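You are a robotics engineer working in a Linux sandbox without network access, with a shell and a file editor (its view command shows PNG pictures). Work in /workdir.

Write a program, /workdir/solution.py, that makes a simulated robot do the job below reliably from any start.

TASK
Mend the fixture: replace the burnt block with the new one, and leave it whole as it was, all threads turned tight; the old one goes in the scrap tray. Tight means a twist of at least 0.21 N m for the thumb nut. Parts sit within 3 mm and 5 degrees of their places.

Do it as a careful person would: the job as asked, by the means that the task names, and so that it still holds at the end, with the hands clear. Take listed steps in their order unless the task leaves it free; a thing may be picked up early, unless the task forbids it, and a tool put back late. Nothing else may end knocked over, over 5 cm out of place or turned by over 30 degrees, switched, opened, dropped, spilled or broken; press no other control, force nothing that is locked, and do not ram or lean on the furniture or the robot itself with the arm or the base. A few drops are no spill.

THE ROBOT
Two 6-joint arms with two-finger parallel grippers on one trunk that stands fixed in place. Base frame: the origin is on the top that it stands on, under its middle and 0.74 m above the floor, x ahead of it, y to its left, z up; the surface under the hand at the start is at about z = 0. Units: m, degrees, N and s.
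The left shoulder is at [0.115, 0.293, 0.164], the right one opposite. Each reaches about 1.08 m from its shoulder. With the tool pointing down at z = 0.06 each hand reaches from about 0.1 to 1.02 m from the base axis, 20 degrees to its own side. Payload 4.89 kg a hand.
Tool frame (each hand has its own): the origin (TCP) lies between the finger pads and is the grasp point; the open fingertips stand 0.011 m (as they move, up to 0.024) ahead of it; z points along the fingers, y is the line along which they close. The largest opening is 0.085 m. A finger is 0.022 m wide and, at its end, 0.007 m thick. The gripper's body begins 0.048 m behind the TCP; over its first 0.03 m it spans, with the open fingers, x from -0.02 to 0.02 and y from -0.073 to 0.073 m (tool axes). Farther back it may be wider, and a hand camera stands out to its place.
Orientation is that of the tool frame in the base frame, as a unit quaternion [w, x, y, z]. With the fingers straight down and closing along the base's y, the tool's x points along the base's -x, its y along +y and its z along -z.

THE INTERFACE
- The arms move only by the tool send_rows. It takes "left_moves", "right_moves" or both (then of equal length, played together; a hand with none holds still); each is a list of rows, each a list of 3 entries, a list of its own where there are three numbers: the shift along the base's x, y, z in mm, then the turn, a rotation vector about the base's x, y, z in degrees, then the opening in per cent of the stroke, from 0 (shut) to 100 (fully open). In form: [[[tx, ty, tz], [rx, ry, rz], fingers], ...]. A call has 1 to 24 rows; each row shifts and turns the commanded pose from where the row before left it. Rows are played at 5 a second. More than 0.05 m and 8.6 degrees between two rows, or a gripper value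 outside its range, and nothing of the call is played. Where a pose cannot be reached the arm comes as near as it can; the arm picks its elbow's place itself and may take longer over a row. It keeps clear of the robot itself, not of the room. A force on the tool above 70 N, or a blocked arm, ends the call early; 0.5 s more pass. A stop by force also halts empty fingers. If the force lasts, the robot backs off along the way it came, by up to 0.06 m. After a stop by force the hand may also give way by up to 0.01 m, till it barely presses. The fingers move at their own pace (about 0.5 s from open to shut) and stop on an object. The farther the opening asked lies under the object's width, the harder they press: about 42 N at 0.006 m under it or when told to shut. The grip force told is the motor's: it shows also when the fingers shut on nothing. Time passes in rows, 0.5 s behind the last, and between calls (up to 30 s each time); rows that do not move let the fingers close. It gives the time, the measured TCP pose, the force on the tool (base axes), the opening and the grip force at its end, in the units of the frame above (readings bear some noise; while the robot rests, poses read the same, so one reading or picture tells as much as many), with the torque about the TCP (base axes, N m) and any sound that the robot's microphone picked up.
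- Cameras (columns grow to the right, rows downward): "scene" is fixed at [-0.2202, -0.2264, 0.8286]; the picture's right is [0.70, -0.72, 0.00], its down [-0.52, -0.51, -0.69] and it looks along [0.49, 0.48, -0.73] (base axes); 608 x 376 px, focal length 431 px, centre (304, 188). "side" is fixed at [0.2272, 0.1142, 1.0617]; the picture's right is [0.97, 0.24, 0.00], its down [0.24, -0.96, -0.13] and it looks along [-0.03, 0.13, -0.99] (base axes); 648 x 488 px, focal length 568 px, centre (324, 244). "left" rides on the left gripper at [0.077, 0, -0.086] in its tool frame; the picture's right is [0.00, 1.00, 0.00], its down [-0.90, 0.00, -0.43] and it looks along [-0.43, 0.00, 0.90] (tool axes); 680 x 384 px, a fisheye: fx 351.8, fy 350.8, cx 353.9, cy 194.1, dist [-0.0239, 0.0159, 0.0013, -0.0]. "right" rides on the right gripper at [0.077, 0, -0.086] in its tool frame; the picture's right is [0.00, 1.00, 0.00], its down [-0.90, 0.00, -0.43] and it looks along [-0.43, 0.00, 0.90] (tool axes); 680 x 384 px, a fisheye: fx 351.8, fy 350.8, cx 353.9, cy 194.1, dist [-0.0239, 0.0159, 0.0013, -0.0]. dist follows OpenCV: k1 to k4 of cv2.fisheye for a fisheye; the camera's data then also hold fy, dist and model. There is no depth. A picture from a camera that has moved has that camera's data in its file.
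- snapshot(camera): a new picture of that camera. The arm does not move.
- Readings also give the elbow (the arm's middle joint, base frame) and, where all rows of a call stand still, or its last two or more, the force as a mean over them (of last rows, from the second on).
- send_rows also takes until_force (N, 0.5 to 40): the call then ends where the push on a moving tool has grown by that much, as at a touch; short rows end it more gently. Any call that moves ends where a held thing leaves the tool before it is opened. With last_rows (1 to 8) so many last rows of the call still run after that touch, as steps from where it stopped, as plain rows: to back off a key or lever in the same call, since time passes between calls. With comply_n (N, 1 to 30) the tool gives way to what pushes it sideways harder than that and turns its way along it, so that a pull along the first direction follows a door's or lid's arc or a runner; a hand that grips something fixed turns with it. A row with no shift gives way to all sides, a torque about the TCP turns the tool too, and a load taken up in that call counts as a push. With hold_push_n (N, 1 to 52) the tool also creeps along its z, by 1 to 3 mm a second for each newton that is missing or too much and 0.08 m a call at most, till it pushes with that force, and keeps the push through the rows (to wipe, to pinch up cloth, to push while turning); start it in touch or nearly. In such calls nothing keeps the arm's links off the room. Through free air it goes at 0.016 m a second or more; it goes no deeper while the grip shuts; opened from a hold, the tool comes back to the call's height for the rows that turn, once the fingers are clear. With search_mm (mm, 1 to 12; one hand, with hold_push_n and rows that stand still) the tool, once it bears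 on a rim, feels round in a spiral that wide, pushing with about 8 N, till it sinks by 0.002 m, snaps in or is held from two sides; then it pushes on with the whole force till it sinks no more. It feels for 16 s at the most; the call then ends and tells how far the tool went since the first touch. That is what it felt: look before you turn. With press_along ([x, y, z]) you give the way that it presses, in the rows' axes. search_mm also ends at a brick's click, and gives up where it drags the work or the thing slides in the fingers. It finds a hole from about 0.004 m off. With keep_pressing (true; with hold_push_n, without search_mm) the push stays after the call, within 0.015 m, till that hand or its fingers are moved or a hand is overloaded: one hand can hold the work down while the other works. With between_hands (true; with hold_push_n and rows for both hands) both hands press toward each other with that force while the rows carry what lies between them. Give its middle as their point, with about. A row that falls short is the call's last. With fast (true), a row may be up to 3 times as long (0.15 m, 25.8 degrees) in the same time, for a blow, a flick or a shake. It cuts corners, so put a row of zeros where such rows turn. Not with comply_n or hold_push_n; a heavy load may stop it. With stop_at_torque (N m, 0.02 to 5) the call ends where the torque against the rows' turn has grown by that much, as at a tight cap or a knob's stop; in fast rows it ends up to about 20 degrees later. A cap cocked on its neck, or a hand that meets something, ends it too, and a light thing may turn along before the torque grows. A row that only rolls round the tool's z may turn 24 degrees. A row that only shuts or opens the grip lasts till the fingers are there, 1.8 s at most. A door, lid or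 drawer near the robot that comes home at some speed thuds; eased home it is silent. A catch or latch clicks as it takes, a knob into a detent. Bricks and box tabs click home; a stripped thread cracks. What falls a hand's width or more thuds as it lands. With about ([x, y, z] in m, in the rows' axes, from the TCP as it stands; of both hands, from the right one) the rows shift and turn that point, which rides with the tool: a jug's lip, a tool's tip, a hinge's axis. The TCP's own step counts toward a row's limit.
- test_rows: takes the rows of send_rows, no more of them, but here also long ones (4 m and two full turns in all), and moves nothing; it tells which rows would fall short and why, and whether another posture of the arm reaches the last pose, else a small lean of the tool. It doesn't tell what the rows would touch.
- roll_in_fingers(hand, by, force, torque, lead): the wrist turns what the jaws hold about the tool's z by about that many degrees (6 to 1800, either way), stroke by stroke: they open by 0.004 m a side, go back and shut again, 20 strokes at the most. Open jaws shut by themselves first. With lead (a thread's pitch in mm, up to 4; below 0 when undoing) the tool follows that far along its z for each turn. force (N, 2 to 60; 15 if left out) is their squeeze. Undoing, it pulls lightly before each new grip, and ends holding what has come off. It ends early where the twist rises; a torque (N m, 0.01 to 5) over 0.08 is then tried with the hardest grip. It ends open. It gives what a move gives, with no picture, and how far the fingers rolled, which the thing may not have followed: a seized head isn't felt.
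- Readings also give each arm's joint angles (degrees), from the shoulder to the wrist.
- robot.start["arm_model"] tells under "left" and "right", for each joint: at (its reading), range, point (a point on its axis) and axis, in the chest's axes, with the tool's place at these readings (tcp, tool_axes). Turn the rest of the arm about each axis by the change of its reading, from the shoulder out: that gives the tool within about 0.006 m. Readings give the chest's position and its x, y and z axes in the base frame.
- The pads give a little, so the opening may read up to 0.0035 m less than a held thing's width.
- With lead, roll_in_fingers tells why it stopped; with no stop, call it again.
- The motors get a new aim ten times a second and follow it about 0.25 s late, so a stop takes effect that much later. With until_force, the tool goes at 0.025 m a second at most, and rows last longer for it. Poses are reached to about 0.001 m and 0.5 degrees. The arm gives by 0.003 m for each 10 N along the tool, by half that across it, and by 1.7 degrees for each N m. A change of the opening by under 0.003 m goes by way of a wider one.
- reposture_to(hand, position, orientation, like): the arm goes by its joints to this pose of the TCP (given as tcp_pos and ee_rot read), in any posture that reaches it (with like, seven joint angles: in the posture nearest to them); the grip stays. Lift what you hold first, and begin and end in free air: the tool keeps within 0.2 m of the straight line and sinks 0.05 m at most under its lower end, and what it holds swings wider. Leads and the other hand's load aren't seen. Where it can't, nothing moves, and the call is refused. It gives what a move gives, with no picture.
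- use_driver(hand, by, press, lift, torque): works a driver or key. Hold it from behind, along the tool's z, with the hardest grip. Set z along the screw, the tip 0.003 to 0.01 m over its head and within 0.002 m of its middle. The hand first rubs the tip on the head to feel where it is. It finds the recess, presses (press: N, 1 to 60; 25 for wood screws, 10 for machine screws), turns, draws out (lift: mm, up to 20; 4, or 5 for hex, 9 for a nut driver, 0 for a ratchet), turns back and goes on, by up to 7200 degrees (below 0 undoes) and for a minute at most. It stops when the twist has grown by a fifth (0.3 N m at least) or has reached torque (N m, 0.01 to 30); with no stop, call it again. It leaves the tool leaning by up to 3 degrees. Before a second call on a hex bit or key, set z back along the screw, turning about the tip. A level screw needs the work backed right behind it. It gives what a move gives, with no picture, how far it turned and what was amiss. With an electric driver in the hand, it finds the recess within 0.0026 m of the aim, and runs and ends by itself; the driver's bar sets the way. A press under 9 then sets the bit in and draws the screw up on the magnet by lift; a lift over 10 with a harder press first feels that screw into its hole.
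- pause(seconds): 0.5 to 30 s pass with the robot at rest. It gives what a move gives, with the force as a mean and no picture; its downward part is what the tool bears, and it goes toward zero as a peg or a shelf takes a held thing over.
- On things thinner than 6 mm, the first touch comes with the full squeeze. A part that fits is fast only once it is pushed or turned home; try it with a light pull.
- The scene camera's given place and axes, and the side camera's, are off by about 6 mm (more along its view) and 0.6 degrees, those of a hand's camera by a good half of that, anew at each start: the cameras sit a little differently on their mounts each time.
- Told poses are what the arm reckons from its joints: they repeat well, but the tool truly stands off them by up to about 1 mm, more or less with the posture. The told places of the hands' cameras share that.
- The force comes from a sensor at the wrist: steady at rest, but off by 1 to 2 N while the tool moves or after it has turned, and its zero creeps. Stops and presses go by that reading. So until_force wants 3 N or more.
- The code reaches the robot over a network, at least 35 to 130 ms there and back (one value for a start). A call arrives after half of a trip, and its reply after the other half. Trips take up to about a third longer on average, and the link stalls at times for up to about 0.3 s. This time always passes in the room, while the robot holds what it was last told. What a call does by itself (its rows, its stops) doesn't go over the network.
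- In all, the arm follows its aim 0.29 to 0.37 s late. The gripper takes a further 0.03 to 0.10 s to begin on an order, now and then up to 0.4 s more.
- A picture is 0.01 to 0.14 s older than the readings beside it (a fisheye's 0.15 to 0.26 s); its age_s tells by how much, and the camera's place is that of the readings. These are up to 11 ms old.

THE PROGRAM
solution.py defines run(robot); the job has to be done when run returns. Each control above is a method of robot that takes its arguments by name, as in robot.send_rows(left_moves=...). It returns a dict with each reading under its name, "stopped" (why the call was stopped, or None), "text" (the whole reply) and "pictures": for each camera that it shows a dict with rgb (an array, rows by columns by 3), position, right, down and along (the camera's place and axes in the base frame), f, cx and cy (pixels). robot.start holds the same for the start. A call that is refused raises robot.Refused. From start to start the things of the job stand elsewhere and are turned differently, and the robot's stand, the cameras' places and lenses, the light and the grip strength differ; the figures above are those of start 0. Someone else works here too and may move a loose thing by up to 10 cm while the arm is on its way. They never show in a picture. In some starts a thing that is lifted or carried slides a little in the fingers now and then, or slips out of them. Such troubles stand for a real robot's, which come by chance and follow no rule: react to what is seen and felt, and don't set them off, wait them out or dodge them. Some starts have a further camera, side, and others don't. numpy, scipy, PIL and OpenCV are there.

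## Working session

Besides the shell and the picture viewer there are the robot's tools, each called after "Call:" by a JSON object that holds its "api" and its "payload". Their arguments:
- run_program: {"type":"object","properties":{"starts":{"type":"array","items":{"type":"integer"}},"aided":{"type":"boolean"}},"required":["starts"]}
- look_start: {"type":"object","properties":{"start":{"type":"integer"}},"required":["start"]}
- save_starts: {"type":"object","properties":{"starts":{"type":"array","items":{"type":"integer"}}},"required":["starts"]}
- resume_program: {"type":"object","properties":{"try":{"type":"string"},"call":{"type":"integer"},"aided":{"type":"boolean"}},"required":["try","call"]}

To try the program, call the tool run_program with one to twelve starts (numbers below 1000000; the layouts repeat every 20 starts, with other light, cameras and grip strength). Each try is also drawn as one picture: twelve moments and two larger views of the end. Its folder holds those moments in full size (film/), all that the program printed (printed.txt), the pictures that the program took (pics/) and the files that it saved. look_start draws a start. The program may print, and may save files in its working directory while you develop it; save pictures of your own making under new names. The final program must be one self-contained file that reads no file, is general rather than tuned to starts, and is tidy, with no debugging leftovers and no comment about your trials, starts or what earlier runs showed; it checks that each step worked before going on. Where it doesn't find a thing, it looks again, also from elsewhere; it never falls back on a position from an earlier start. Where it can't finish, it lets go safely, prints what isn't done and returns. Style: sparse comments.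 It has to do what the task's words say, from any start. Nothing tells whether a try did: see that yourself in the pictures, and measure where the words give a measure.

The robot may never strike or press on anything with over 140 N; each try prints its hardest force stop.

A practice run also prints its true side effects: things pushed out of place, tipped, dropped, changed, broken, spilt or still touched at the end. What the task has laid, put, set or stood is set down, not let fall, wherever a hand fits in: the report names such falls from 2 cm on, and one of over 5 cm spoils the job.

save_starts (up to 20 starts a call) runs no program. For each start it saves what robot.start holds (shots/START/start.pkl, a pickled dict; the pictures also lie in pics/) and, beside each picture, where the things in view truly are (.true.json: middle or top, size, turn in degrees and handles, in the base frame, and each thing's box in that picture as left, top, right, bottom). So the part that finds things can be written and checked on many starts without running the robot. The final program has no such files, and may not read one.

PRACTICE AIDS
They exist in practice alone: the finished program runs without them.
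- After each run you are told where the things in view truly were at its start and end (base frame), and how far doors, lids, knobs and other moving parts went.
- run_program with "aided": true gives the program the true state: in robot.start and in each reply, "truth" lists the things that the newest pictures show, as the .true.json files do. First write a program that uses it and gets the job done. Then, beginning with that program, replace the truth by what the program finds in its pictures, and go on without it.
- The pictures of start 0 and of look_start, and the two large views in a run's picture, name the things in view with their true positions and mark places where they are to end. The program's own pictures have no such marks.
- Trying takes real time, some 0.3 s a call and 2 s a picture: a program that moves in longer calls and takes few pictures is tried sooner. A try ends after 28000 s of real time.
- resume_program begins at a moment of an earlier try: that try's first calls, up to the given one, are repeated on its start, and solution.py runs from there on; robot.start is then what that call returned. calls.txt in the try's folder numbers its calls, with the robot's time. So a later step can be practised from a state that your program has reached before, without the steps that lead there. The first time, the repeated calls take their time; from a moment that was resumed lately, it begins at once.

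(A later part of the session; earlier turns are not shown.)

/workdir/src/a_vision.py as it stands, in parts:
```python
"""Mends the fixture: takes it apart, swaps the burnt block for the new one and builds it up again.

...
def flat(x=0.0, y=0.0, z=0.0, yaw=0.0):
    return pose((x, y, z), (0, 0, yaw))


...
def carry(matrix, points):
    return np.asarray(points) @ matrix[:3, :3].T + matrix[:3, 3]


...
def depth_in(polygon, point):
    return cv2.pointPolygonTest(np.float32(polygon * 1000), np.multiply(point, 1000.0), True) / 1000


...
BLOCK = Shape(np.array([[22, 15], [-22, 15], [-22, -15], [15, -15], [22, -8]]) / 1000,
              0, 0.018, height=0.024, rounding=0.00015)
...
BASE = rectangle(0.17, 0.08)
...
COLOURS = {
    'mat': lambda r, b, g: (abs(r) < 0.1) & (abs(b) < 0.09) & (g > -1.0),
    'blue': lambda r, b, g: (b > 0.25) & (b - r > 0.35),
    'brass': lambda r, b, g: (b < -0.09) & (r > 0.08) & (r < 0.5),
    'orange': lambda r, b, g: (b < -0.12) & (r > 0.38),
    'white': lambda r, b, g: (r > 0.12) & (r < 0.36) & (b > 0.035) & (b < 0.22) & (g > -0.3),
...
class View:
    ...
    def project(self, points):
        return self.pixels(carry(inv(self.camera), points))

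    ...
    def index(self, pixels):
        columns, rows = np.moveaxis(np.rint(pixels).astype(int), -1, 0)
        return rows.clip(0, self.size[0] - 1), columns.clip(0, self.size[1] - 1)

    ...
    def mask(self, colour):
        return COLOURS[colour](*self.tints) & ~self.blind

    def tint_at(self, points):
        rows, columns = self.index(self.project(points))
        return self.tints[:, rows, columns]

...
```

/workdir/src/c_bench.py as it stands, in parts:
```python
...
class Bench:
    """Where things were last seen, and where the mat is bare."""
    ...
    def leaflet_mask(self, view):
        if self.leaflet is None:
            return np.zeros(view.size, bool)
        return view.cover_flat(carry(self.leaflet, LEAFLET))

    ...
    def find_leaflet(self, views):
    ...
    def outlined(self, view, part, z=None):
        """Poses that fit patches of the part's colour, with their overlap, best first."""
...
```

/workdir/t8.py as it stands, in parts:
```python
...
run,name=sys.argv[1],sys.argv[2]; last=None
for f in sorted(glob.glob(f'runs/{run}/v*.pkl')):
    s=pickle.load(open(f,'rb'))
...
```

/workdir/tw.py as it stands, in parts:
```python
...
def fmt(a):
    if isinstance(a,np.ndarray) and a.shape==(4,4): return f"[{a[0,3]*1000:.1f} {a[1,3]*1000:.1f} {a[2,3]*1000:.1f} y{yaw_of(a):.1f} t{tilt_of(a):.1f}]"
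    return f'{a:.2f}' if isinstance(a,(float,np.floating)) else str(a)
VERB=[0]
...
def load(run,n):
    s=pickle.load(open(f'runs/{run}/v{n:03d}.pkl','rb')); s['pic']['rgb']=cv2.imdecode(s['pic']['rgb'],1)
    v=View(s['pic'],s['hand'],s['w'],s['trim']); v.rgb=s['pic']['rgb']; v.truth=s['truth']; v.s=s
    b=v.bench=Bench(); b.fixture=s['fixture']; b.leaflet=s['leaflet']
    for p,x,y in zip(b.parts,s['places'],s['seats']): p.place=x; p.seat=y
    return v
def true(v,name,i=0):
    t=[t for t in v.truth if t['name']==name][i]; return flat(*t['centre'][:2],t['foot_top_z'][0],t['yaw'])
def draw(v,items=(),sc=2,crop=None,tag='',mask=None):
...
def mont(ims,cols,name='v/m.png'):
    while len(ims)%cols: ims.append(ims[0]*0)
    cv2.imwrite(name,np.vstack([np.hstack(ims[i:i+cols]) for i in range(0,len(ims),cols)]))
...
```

View /workdir/v/m.png

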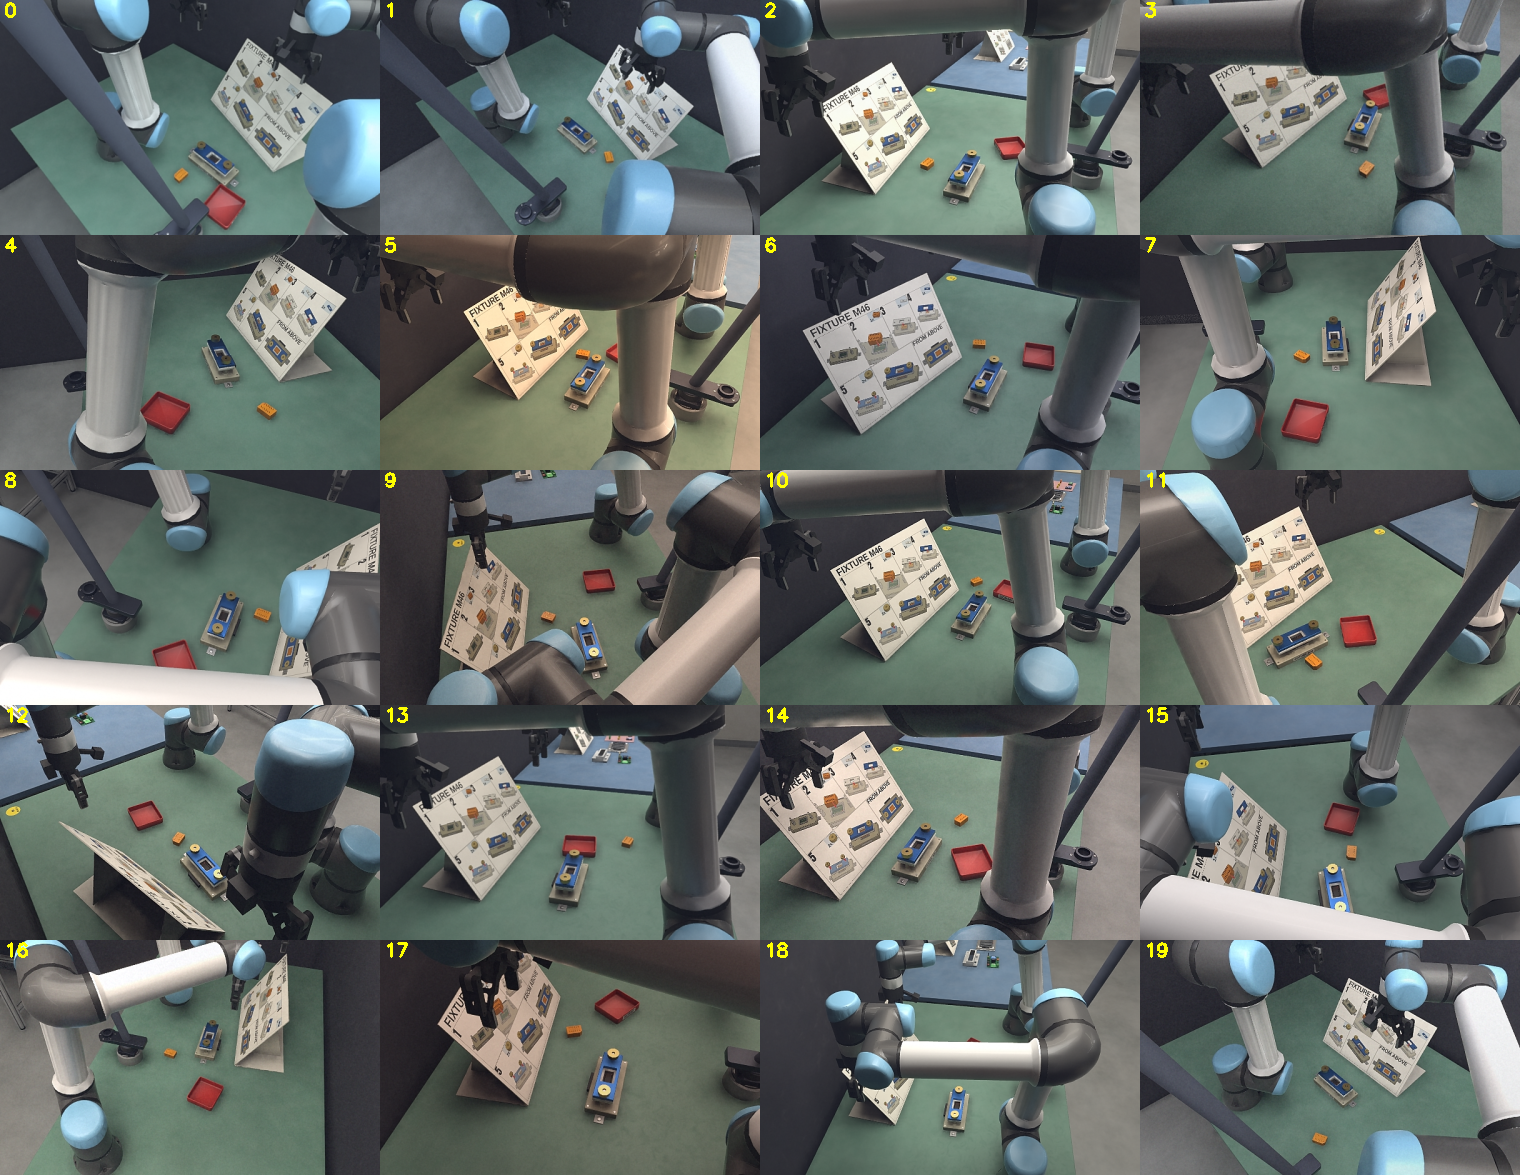

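```bash
cd /workdir && python - <<'E'
import pickle,numpy as np
np.set_printoptions(precision=3,suppress=True)
def bp(s,px,py,z=0):
    p=pickle.load(open(f'shots/{s}/start.pkl','rb'))['pictures']['scene']
    u,v=px*608/380,py*376/235
    d=np.array(p['right'])*(u-p['cx'])/p['f']+np.array(p['down'])*(v-p['cy'])/p['f']+np.array(p['along'])
    o=np.array(p['position']); return o+d*(z-o[2])/d[2]
print(0,bp(0,12,129),bp(0,173,44),bp(0,88,233))
print(1,bp(1,416-380,123),bp(1,560-380,36))
print(19,bp(19,1166-1140,1047-940),bp(19,1303-1140,968-940))
print(9,bp(9,449-380,536-470),bp(9,680-380,513-470))
print(16,bp(16,322,968-940),bp(16,325,1170-940))
print(15,bp(15,1190-1140,755-705),bp(15,1410-1140,738-705))
print(11,bp(11,1382-1140,523-470))
print(2,bp(2,926-760,87))
for s in range(0,20,2):
    st=pickle.load(open(f'shots/{s}/start.pkl','rb')); print(s,st['left_tcp_pos'],st['right_tcp_pos'],st['arm_model']['left']['point'][0],st['arm_model']['right']['point'][0])
m=st['arm_model']['left']; print({k:np.round(v,3).tolist() for k,v in m.items()})
E
```

```text
0 [-0.208  0.797  0.   ] [0.693 0.795 0.   ] [-0.215  0.207  0.   ]
1 [-0.176  0.73   0.   ] [0.8   0.825 0.   ]
19 [-0.056  0.869  0.   ] [0.805 0.968 0.   ]
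9 [ 0.75  -0.555 -0.   ] [-0.35  -0.496 -0.   ]
16 [0.735 0.867 0.   ] [ 0.749 -0.281  0.   ]
15 [ 0.722 -0.721  0.   ] [-0.197 -0.675  0.   ]
11 [ 0.831 -0.682  0.   ]
2 [ 0.785 -0.521  0.   ]
0 [0.5097, 0.4679, 0.3121] [0.4741, 0.0266, 0.3217] [0.06, 0.42, 0.0] [0.06, -0.42, 0.0]
2 [0.6013, 0.465, 0.319] [0.4683, -0.0784, 0.3556] [0.06, 0.42, 0.0] [0.06, -0.42, 0.0]
4 [0.5872, 0.3375, 0.2957] [0.5546, -0.0839, 0.3637] [0.06, 0.42, 0.0] [0.06, -0.42, 0.0]
6 [0.5416, 0.271, 0.3576] [0.5905, -0.236, 0.2977] [0.06, 0.42, 0.0] [0.06, -0.42, 0.0]
8 [0.4592, 0.3998, 0.3368] [0.5506, -0.1052, 0.3116] [0.06, 0.42, 0.0] [0.06, -0.42, 0.0]
10 [0.6706, 0.4371, 0.2805] [0.5922, -0.2075, 0.2709] [0.06, 0.42, 0.0] [0.06, -0.42, 0.0]
12 [0.4921, 0.4538, 0.3752] [0.586, -0.1084, 0.267] [0.06, 0.42, 0.0] [0.06, -0.42, 0.0]
14 [0.5214, 0.2073, 0.2691] [0.5414, -0.1484, 0.338] [0.06, 0.42, 0.0] [0.06, -0.42, 0.0]
16 [0.5083, 0.4649, 0.3222] [0.3877, 0.0237, 0.3657] [0.06, 0.42, 0.0] [0.06, -0.42, 0.0]
18 [0.5284, 0.3327, 0.3392] [0.5564, -0.0711, 0.2694] [0.06, 0.42, 0.0] [0.06, -0.42, 0.0]Traceback (most recent call last):
  File "<stdin>", line 18, in <module>
    return _wrapfunc(a, 'round', decimals=decimals, out=out)
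    return _wrapit(obj, method, *args, **kwds)
    result = getattr(arr, method)(*args, **kwds)
numpy._core._exceptions._UFuncOutputCastingError: Cannot cast ufunc 'multiply' output from dtype('float64') to dtype('bool') with casting rule 'same_kind'
```

```bash
cd /workdir && python - <<'E'
import json,glob,numpy as np,pickle
for s in range(20):
    d={}
    for f in glob.glob(f'shots/{s}/pics/*.true.json'):
        j=json.load(open(f)); j=j if isinstance(j,list) else j.get('things',j)
        for t in j: d[t['name']]=t
    print(s,*[f"{k[:7]} {np.round(d[k]['centre'][:2],2).tolist()} {d[k]['yaw']:.0f}|" for k in ('nest frame','new block','scrap tray','fixture leaflet') if k in d])
st=pickle.load(open('shots/0/start.pkl','rb'))
for k,v in st['arm_model']['left'].items(): print(k,v)
E
grep -c "other arm" runs/01[0-3]*/log.txt
```

```text
0 nest fr [0.24, 0.1] -90| new blo [0.13, 0.15] 180| fixture [0.52, 0.1] -108|
1 nest fr [0.29, 0.15] -90| new blo [0.31, -0.01] 54| scrap t [0.22, -0.17] 166| fixture [0.53, 0.05] -104|
2 nest fr [0.34, 0.15] -90| new blo [0.48, 0.12] -101| scrap t [0.25, -0.08] 123| fixture [0.67, 0.1] -87|
3 nest fr [0.29, 0.0] -90| new blo [0.23, 0.16] 74| scrap t [0.28, -0.19] 50| fixture [0.55, 0.04] -106|
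4 nest fr [0.34, 0.1] -90| new blo [0.41, -0.12] 118| fixture [0.57, 0.2] -85|
5 nest fr [0.29, 0.05] -90| new blo [0.37, -0.07] 11| fixture [0.53, -0.02] -95|
6 nest fr [0.29, 0.05] -90| new blo [0.39, -0.14] 20| fixture [0.56, 0.12] -105|
7 nest fr [0.29, 0.0] -90| new blo [0.18, -0.05] -37| fixture [0.5, 0.04] -98|
8 nest fr [0.29, 0.1] -90| new blo [0.39, 0.17] 177| fixture [0.55, 0.18] -89|
9 nest fr [0.29, 0.15] -90| new blo [0.39, -0.0] -36| fixture [0.58, 0.04] -102|
10 nest fr [0.34, 0.1] -90| new blo [0.41, -0.11] 58| scrap t [0.26, -0.1] 173| fixture [0.57, 0.16] -96|
11 nest fr [0.34, 0.05] -90| new blo [0.26, 0.04] -168| scrap t [0.29, -0.14] 155| fixture [0.58, 0.02] -70|
12 nest fr [0.34, 0.15] -90| new blo [0.33, -0.02] 27| scrap t [0.37, -0.18] -98| fixture [0.55, 0.15] -76|
13 nest fr [0.34, 0.05] -90| new blo [0.19, -0.21] -106| scrap t [0.35, -0.14] 8| fixture [0.64, -0.05] -95|
14 nest fr [0.34, 0.05] -90| new blo [0.29, -0.16] 72| fixture [0.55, 0.05] -89|
15 nest fr [0.24, 0.0] -90| new blo [0.16, -0.14] 74| fixture [0.49, -0.08] -101|
16 nest fr [0.29, 0.15] -90| new blo [0.15, 0.05] 170| scrap t [0.33, -0.1] -103| fixture [0.49, 0.28] -85|
17 nest fr [0.34, 0.1] -90| new blo [0.47, -0.07] -155| scrap t [0.37, -0.21] -121| fixture [0.63, 0.0] -85|
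18 nest fr [0.29, 0.15] -90| new blo [0.4, -0.06] 140| scrap t [0.26, -0.2] -118| fixture [0.59, 0.02] -94|
19 nest fr [0.34, 0.2] -90| new blo [0.15, 0.08] -64| scrap t [0.31, -0.15] -87| fixture [0.58, 0.22] -89|
at [-23.31, -7.97, 0.0, 102.48, 94.52, 90.01, -23.31]
range [[-170.0, 170.0], [-95.0, 112.0], [0.0, 0.0], [2.0, 164.0], [-66.0, 273.0], [-170.0, 170.0], [-175.0, 175.0]]
point [[0.06, 0.42, 0.0], [0.1146, 0.2933, 0.0], [0.1146, 0.2933, 0.0], [0.0086, 0.3902, 0.4209], [0.3675, 0.5449, 0.3901], [0.4178, 0.4283, 0.3901], [0.5096, 0.4679, 0.2902]]
axis [[0.0, 0.0, -1.0], [-0.3957, 0.9184, 0.0], [0.0, 0.0, 0.0], [-0.3957, 0.9184, 0.0], [0.3957, -0.9184, 0.0], [0.9184, 0.3957, 0.0004], [-0.0002, -0.0004, 1.0]]
slides [False, False, False, False, False, False, False]
tcp [0.5097, 0.4679, 0.1481]
tool_axes [[-1.0, 0.0, -0.0002], [0.0, 1.0, 0.0004], [0.0002, 0.0004, -1.0]]
runs/010_start0/log.txt:5
runs/010_start1/log.txt:0
runs/010_start11/log.txt:18
runs/010_start15/log.txt:250
runs/010_start16/log.txt:0
runs/010_start2/log.txt:0
runs/010_start7/log.txt:9
runs/010_start8/log.txt:1
runs/011_start6/log.txt:1
runs/012_start17/log.txt:0
runs/012_start18/log.txt:8
runs/012_start22/log.txt:60
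runs/012_start23/log.txt:0
runs/012_start36/log.txt:159
runs/012_start9/log.txt:115
runs/013_start27/log.txt:109
runs/013_start35/log.txt:4
runs/013_start41/log.txt:556
runs/013_start44/log.txt:0
```

```bash
cd /workdir && grep " l " runs/013_start41/log.txt | awk '$1<177' | tail -2; ls runs/013_start41 | grep -v "^v[0-9]"; ls runs/013_start41/film; sed -n 118,130p runs/013_start41/calls.txt | cut -c1-400
```

```text
46 . c40 l  [289.7 148.6 200.4] j 27.70 27.50 F [0.2, 0.1, -0.1] Tz -0.01 w 85.10 g 0.10 
50 . c42 l  [580.1 330. 480.1] j -4.80 -5.10 F [-0.2, -0.1, 0.2] Tz -0.01 w 85.10 g 0.10 
calls.txt
film
film.png
log.txt
pics
printed.txt
solution.py
00_0s.png
01_50s.png
02_101s.png
03_150s.png
04_232s.png
05_361s.png
06_560s.png
07_736s.png
08_909s.png
09_1065s.png
10_1317s.png
11_1571s.png
118 177.8 s send_rows
119 179.0 s send_rows
120 180.6 s send_rows
121 180.7 s test_rows
122 180.7 s test_rows
123 180.8 s test_rows
124 180.8 s test_rows
125 185.4 s send_rows
126 185.4 s snapshot
127 185.6 s test_rows
128 188.6 s send_rows
129 188.6 s snapshot
130 188.7 s test_rows
```

View /workdir/runs/013_start41/film.png

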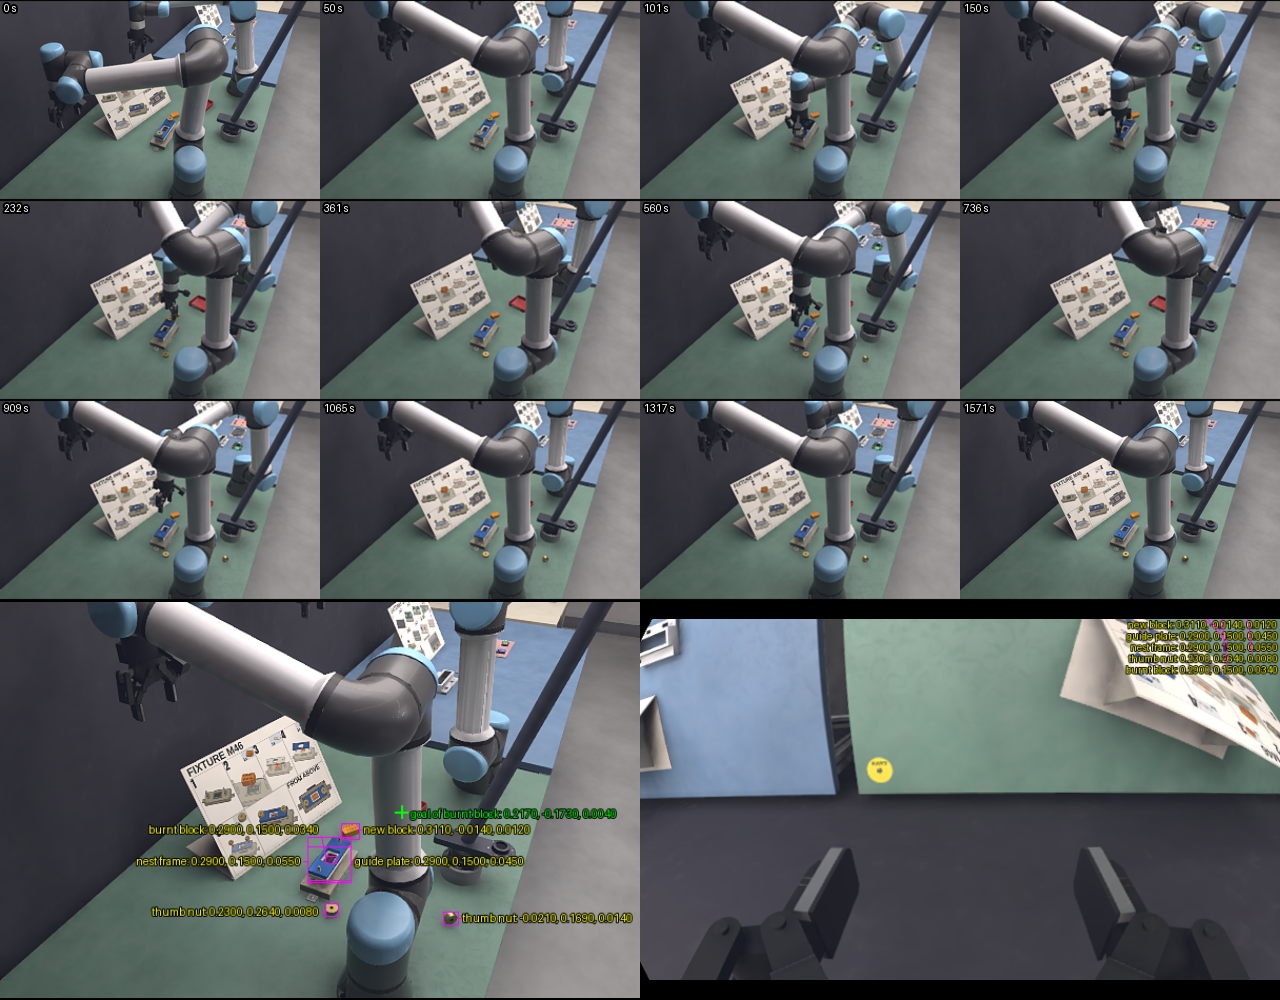

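```bash
cd /workdir && cat > t13.py <<'E'
from tw import *
import os
# tints on the top face of blocks, from truth
rows={}
for run in sorted(os.listdir('runs')):
    if run[:3] not in ('010','013'): continue
    for f in sorted(glob.glob(f'runs/{run}/v*.pkl'))[:75]:
        s=pickle.load(open(f,'rb'))
        for name in ('burnt block','new block'):
            ts=[t for t in (s['truth'] or []) if t['name']==name]
            if not ts or s['held'] is not None: continue
            t=ts[0]; n=int(f[-7:-4])
            if t['tilt']>3 or t['centre'][2]>0.02: continue
            high=s['hand'][2,3]>0.3
            if not high and norm(s['hand'][:2,3]-t['centre'][:2])>0.03: continue
            key=(run,name,high)
            if len(rows.get(key,[]))>=2: continue
            v=load(run,n); pl=true(v,name)
            idx=v.index(v.project(carry(pl,BLOCK.face*[0.6,0.5,1] if high else BLOCK.face)))
            if v.blind[idx].mean()>0.2: continue
            tt=v.tint_at(carry(pl,BLOCK.face*[0.6,0.5,1] if high else BLOCK.face))
            sh=v.mask('charred' if name[0]=='b' else 'orange')[idx].mean()
            rows.setdefault(key,[]).append((n,sh,np.percentile(tt,[15,85],axis=1).T.ravel()))
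for k,r in sorted(rows.items(),key=lambda e:(e[0][1],e[0][2])):
    n,sh,p=min(r,key=lambda e:e[1]); print(k[0],k[1][:3],'high' if k[2] else 'near',n,round(sh,2),p)
E
python t13.py
```

```text
010_start0 bur near 36 0.98 [ 0.29  0.48  0.01  0.16 -1.11 -0.82]
010_start1 bur near 36 0.98 [ 0.29  0.48  0.01  0.15 -1.09 -0.83]
010_start11 bur near 36 0.98 [ 0.27  0.46  0.02  0.16 -1.08 -0.79]
010_start15 bur near 40 0.56 [ 0.23  0.39  0.04  0.12 -0.79 -0.51]
010_start16 bur near 37 1.0 [ 0.27  0.48  0.02  0.16 -1.06 -0.77]
010_start2 bur near 36 0.98 [ 0.29  0.5  -0.    0.14 -1.12 -0.86]
010_start7 bur near 47 0.84 [ 0.24  0.4   0.04  0.13 -0.72 -0.55]
010_start8 bur near 37 0.98 [ 0.28  0.47  0.04  0.18 -1.1  -0.82]
013_start27 bur near 63 0.92 [ 0.24  0.4   0.05  0.15 -0.89 -0.57]
013_start35 bur near 48 0.6 [ 0.23  0.38  0.06  0.13 -0.7  -0.49]
013_start44 bur near 47 0.98 [ 0.27  0.47  0.03  0.19 -1.15 -0.88]
010_start2 bur high 72 0.06 [ 0.25  0.36  0.04  0.09 -0.52 -0.46]
010_start0 new near 38 1.0 [ 0.59  0.64 -0.59 -0.43 -0.1   0.08]
010_start1 new near 38 1.0 [ 0.65  0.67 -0.79 -0.63 -0.45 -0.17]
010_start11 new near 38 1.0 [ 0.64  0.66 -0.79 -0.66 -0.31 -0.14]
010_start16 new near 39 1.0 [ 0.63  0.64 -0.73 -0.61 -0.3  -0.18]
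010_start2 new near 38 1.0 [ 0.64  0.67 -0.88 -0.74 -0.4  -0.1 ]
010_start7 new near 49 1.0 [ 0.61  0.64 -0.65 -0.51 -0.49 -0.23]
010_start8 new near 39 1.0 [ 0.65  0.66 -0.76 -0.63 -0.28 -0.07]
013_start27 new near 65 1.0 [ 0.57  0.61 -0.56 -0.44 -0.21 -0.06]
013_start35 new near 54 1.0 [ 0.63  0.64 -0.6  -0.52 -0.31 -0.17]
013_start41 new near 35 1.0 [ 0.53  0.58 -0.5  -0.33 -0.19 -0.02]
013_start44 new near 49 1.0 [ 0.59  0.63 -0.52 -0.4  -0.15 -0.02]
010_start0 new high 1 0.05 [ 0.33  0.37 -0.24 -0.18  0.31  0.35]
010_start1 new high 1 1.0 [ 0.49  0.51 -0.49 -0.48  0.22  0.25]
010_start11 new high 1 0.0 [ 0.18  0.24 -0.16 -0.13  0.3   0.35]
010_start15 new high 1 1.0 [ 0.52  0.55 -0.51 -0.41  0.13  0.23]
010_start16 new high 1 0.0 [ 0.24  0.26 -0.14 -0.1   0.36  0.37]
010_start2 new high 1 1.0 [ 0.44  0.5  -0.69 -0.64  0.01  0.07]
010_start7 new high 3 0.0 [0.16 0.17 0.01 0.03 0.46 0.47]
010_start8 new high 1 1.0 [ 0.6   0.62 -0.72 -0.68 -0.01  0.03]
013_start27 new high 3 0.35 [ 0.38  0.43 -0.13 -0.1   0.36  0.42]
013_start35 new high 1 1.0 [ 0.56  0.57 -0.48 -0.42  0.18  0.23]
013_start41 new high 1 1.0 [ 0.49  0.55 -0.43 -0.39  0.18  0.23]
013_start44 new high 1 1.0 [ 0.63  0.65 -0.83 -0.78  0.02  0.12]
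```

```bash
cd /workdir && cat > t14.py <<'E'
from tw import *
import os
old=COLOURS['orange']
new=lambda r,b,g:(b<-0.1)&(r>0.38-0.4*g.clip(0))
for run in sorted(os.listdir('runs')):
    if run[:3] not in sys.argv[1:]: continue
    vs=[load(run,n) for n in range(1,5)]
    b=Bench(); b.leaflet=b.find_leaflet(vs)
    tr={t['name']:t for v in vs for t in v.truth}
    out=[]
    for fn in (old,new):
        COLOURS['orange']=fn
        ss=[e for v in vs for e in b.outlined(v,b.new,0.0)]
        good=[round(o,2) for p,o in ss if norm(p[:2,3]-tr['new block']['centre'][:2])<0.02]
        bad=[round(o,2) for p,o in ss if norm(p[:2,3]-tr['new block']['centre'][:2])>=0.02 and norm(p[:2,3]-tr['nest frame']['centre'][:2])>0.05 and depth_in(BASE,carry(inv(flat(*tr['nest frame']['centre'],-90)),p[:3,3])[:2])<-0.01]
        out.append((np.array(good),np.array(sorted(bad)[-2:])))
    t=tr['fixture leaflet']; T=flat(*t['centre'][:2],0,t['yaw']+90)@flat(-0.0965)
    print(run,*out,'leaflet',fmt(inv(T)@b.leaflet))
E
python t14.py 010 012 013 2>&1 | sed 's/array//g; s/, dtype=float64//g'
```

```text
010_start0 (([0.2 , 0.84, 0.88]), ([])) (([0.83, 0.85, 0.87]), ([0.1, 0.4])) leaflet [-1.3 -4.5 0.0 y-0.2 t0.0]
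010_start1 (([0.83, 0.9 , 0.92, 0.94]), ([])) (([0.88, 0.92, 0.93, 0.94]), ([0.5])) leaflet [3.3 -1.9 0.0 y-0.1 t0.0]
010_start11 (([0.74, 0.88]), ([])) (([0.76, 0.83, 0.88]), ([])) leaflet [8.3 -0.4 0.0 y-0.2 t0.0]
010_start15 (([0.78, 0.88]), ([])) (([0.83, 0.88]), ([0.37])) leaflet [5.7 1.9 0.0 y0.4 t0.0]
010_start16 (([0.86]), ([])) (([0.7 , 0.66, 0.86]), ([])) leaflet [0.2 -2.3 0.0 y-0.6 t0.0]
Traceback (most recent call last):
  File "/workdir/t14.py", line 17, in <module>
    t=tr['fixture leaflet']; T=flat(*t['centre'][:2],0,t['yaw']+90)@flat(-0.0965)
      ~~^^^^^^^^^^^^^^^^^^^
KeyError: 'fixture leaflet'
```

```bash
cd /workdir && sed -i "s/    t=tr\['fixture leaflet'\];/    t=tr.get('fixture leaflet',dict(centre=[0,0,0],yaw=-90));/" t14.py && python t14.py 010 012 013 2>&1 | sed 's/array//g; s/, dtype=float64//g' | tail -13; python - <<'E'
from tw import *
vs=[load('010_start2',n) for n in range(1,5)]
b=Bench(); VERB[0]=1; b.leaflet=b.find_leaflet(vs)
ims=[]
for v in vs:
    im=draw(v,sc=1,mask=v.mask('paper')); m=b.leaflet_mask(v)[::-1,::-1]; im[m^ndimage.binary_erosion(m,iterations=2)]=(0,0,255); ims.append(im)
mont(ims,2)
E
```

```text
010_start2 (([0.81, 0.87, 0.88]), ([])) (([0.84, 0.88, 0.88]), ([])) leaflet [734.7 97.9 0.0 y1.6 t0.0]
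010_start7 (([0.51]), ([])) (([0.73, 0.74]), ([])) leaflet [6.3 2.9 0.0 y-0.3 t0.0]
010_start8 (([0.89, 0.91, 0.9 , 0.89]), ([])) (([0.89, 0.91, 0.9 , 0.89]), ([0.5])) leaflet [1.3 -3.2 0.0 y0.3 t0.0]
012_start17 (([0.59, 0.89, 0.86, 0.91]), ([])) (([0.56, 0.9 , 0.87, 0.91]), ([])) leaflet [-1.0 -5.4 0.0 y0.0 t0.0]
012_start18 (([0.87, 0.93, 0.92, 0.94]), ([])) (([0.9 , 0.94, 0.92, 0.94]), ([0.47])) leaflet [3.1 -4.0 0.0 y0.1 t0.0]
012_start22 (([0.89, 0.89, 0.87]), ([])) (([0.89, 0.89, 0.87]), ([])) leaflet [735.5 91.4 0.0 y0.9 t0.0]
012_start23 (([0.47, 0.93, 0.88]), ([])) (([0.94, 0.93, 0.88]), ([0.26])) leaflet [3.2 -3.0 0.0 y-0.3 t0.0]
012_start36 (([0.76, 0.74, 0.88]), ([])) (([0.84, 0.9 , 0.88]), ([0.43])) leaflet [-0.0 0.7 0.0 y-0.4 t0.0]
012_start9 (([0.9 , 0.89, 0.84]), ([])) (([0.9 , 0.89, 0.84]), ([])) leaflet [4.8 6.0 0.0 y0.6 t0.0]
013_start27 (([0.79, 0.24, 0.12, 0.87]), ([])) (([0.81, 0.85, 0.87]), ([0.47])) leaflet [4.9 -1.8 0.0 y-0.3 t0.0]
013_start35 (([0.87, 0.93, 0.85]), ([])) (([0.88, 0.94, 0.94]), ([0.51])) leaflet [2.5 -2.1 0.0 y0.0 t0.0]
013_start41 (([0.84, 0.9 , 0.91, 0.95]), ([])) (([0.9 , 0.92, 0.92, 0.95]), ([0.34])) leaflet [1.0 -3.3 0.0 y0.4 t0.0]
013_start44 (([0.86, 0.88, 0.88, 0.92]), ([])) (([0.87, 0.88, 0.88, 0.92]), ([0.49])) leaflet [-1.0 -1.7 0.0 y-0.8 t0.0]
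leaflet [638.2 97.9 0.0 y1.6 t0.0] 0.83
```

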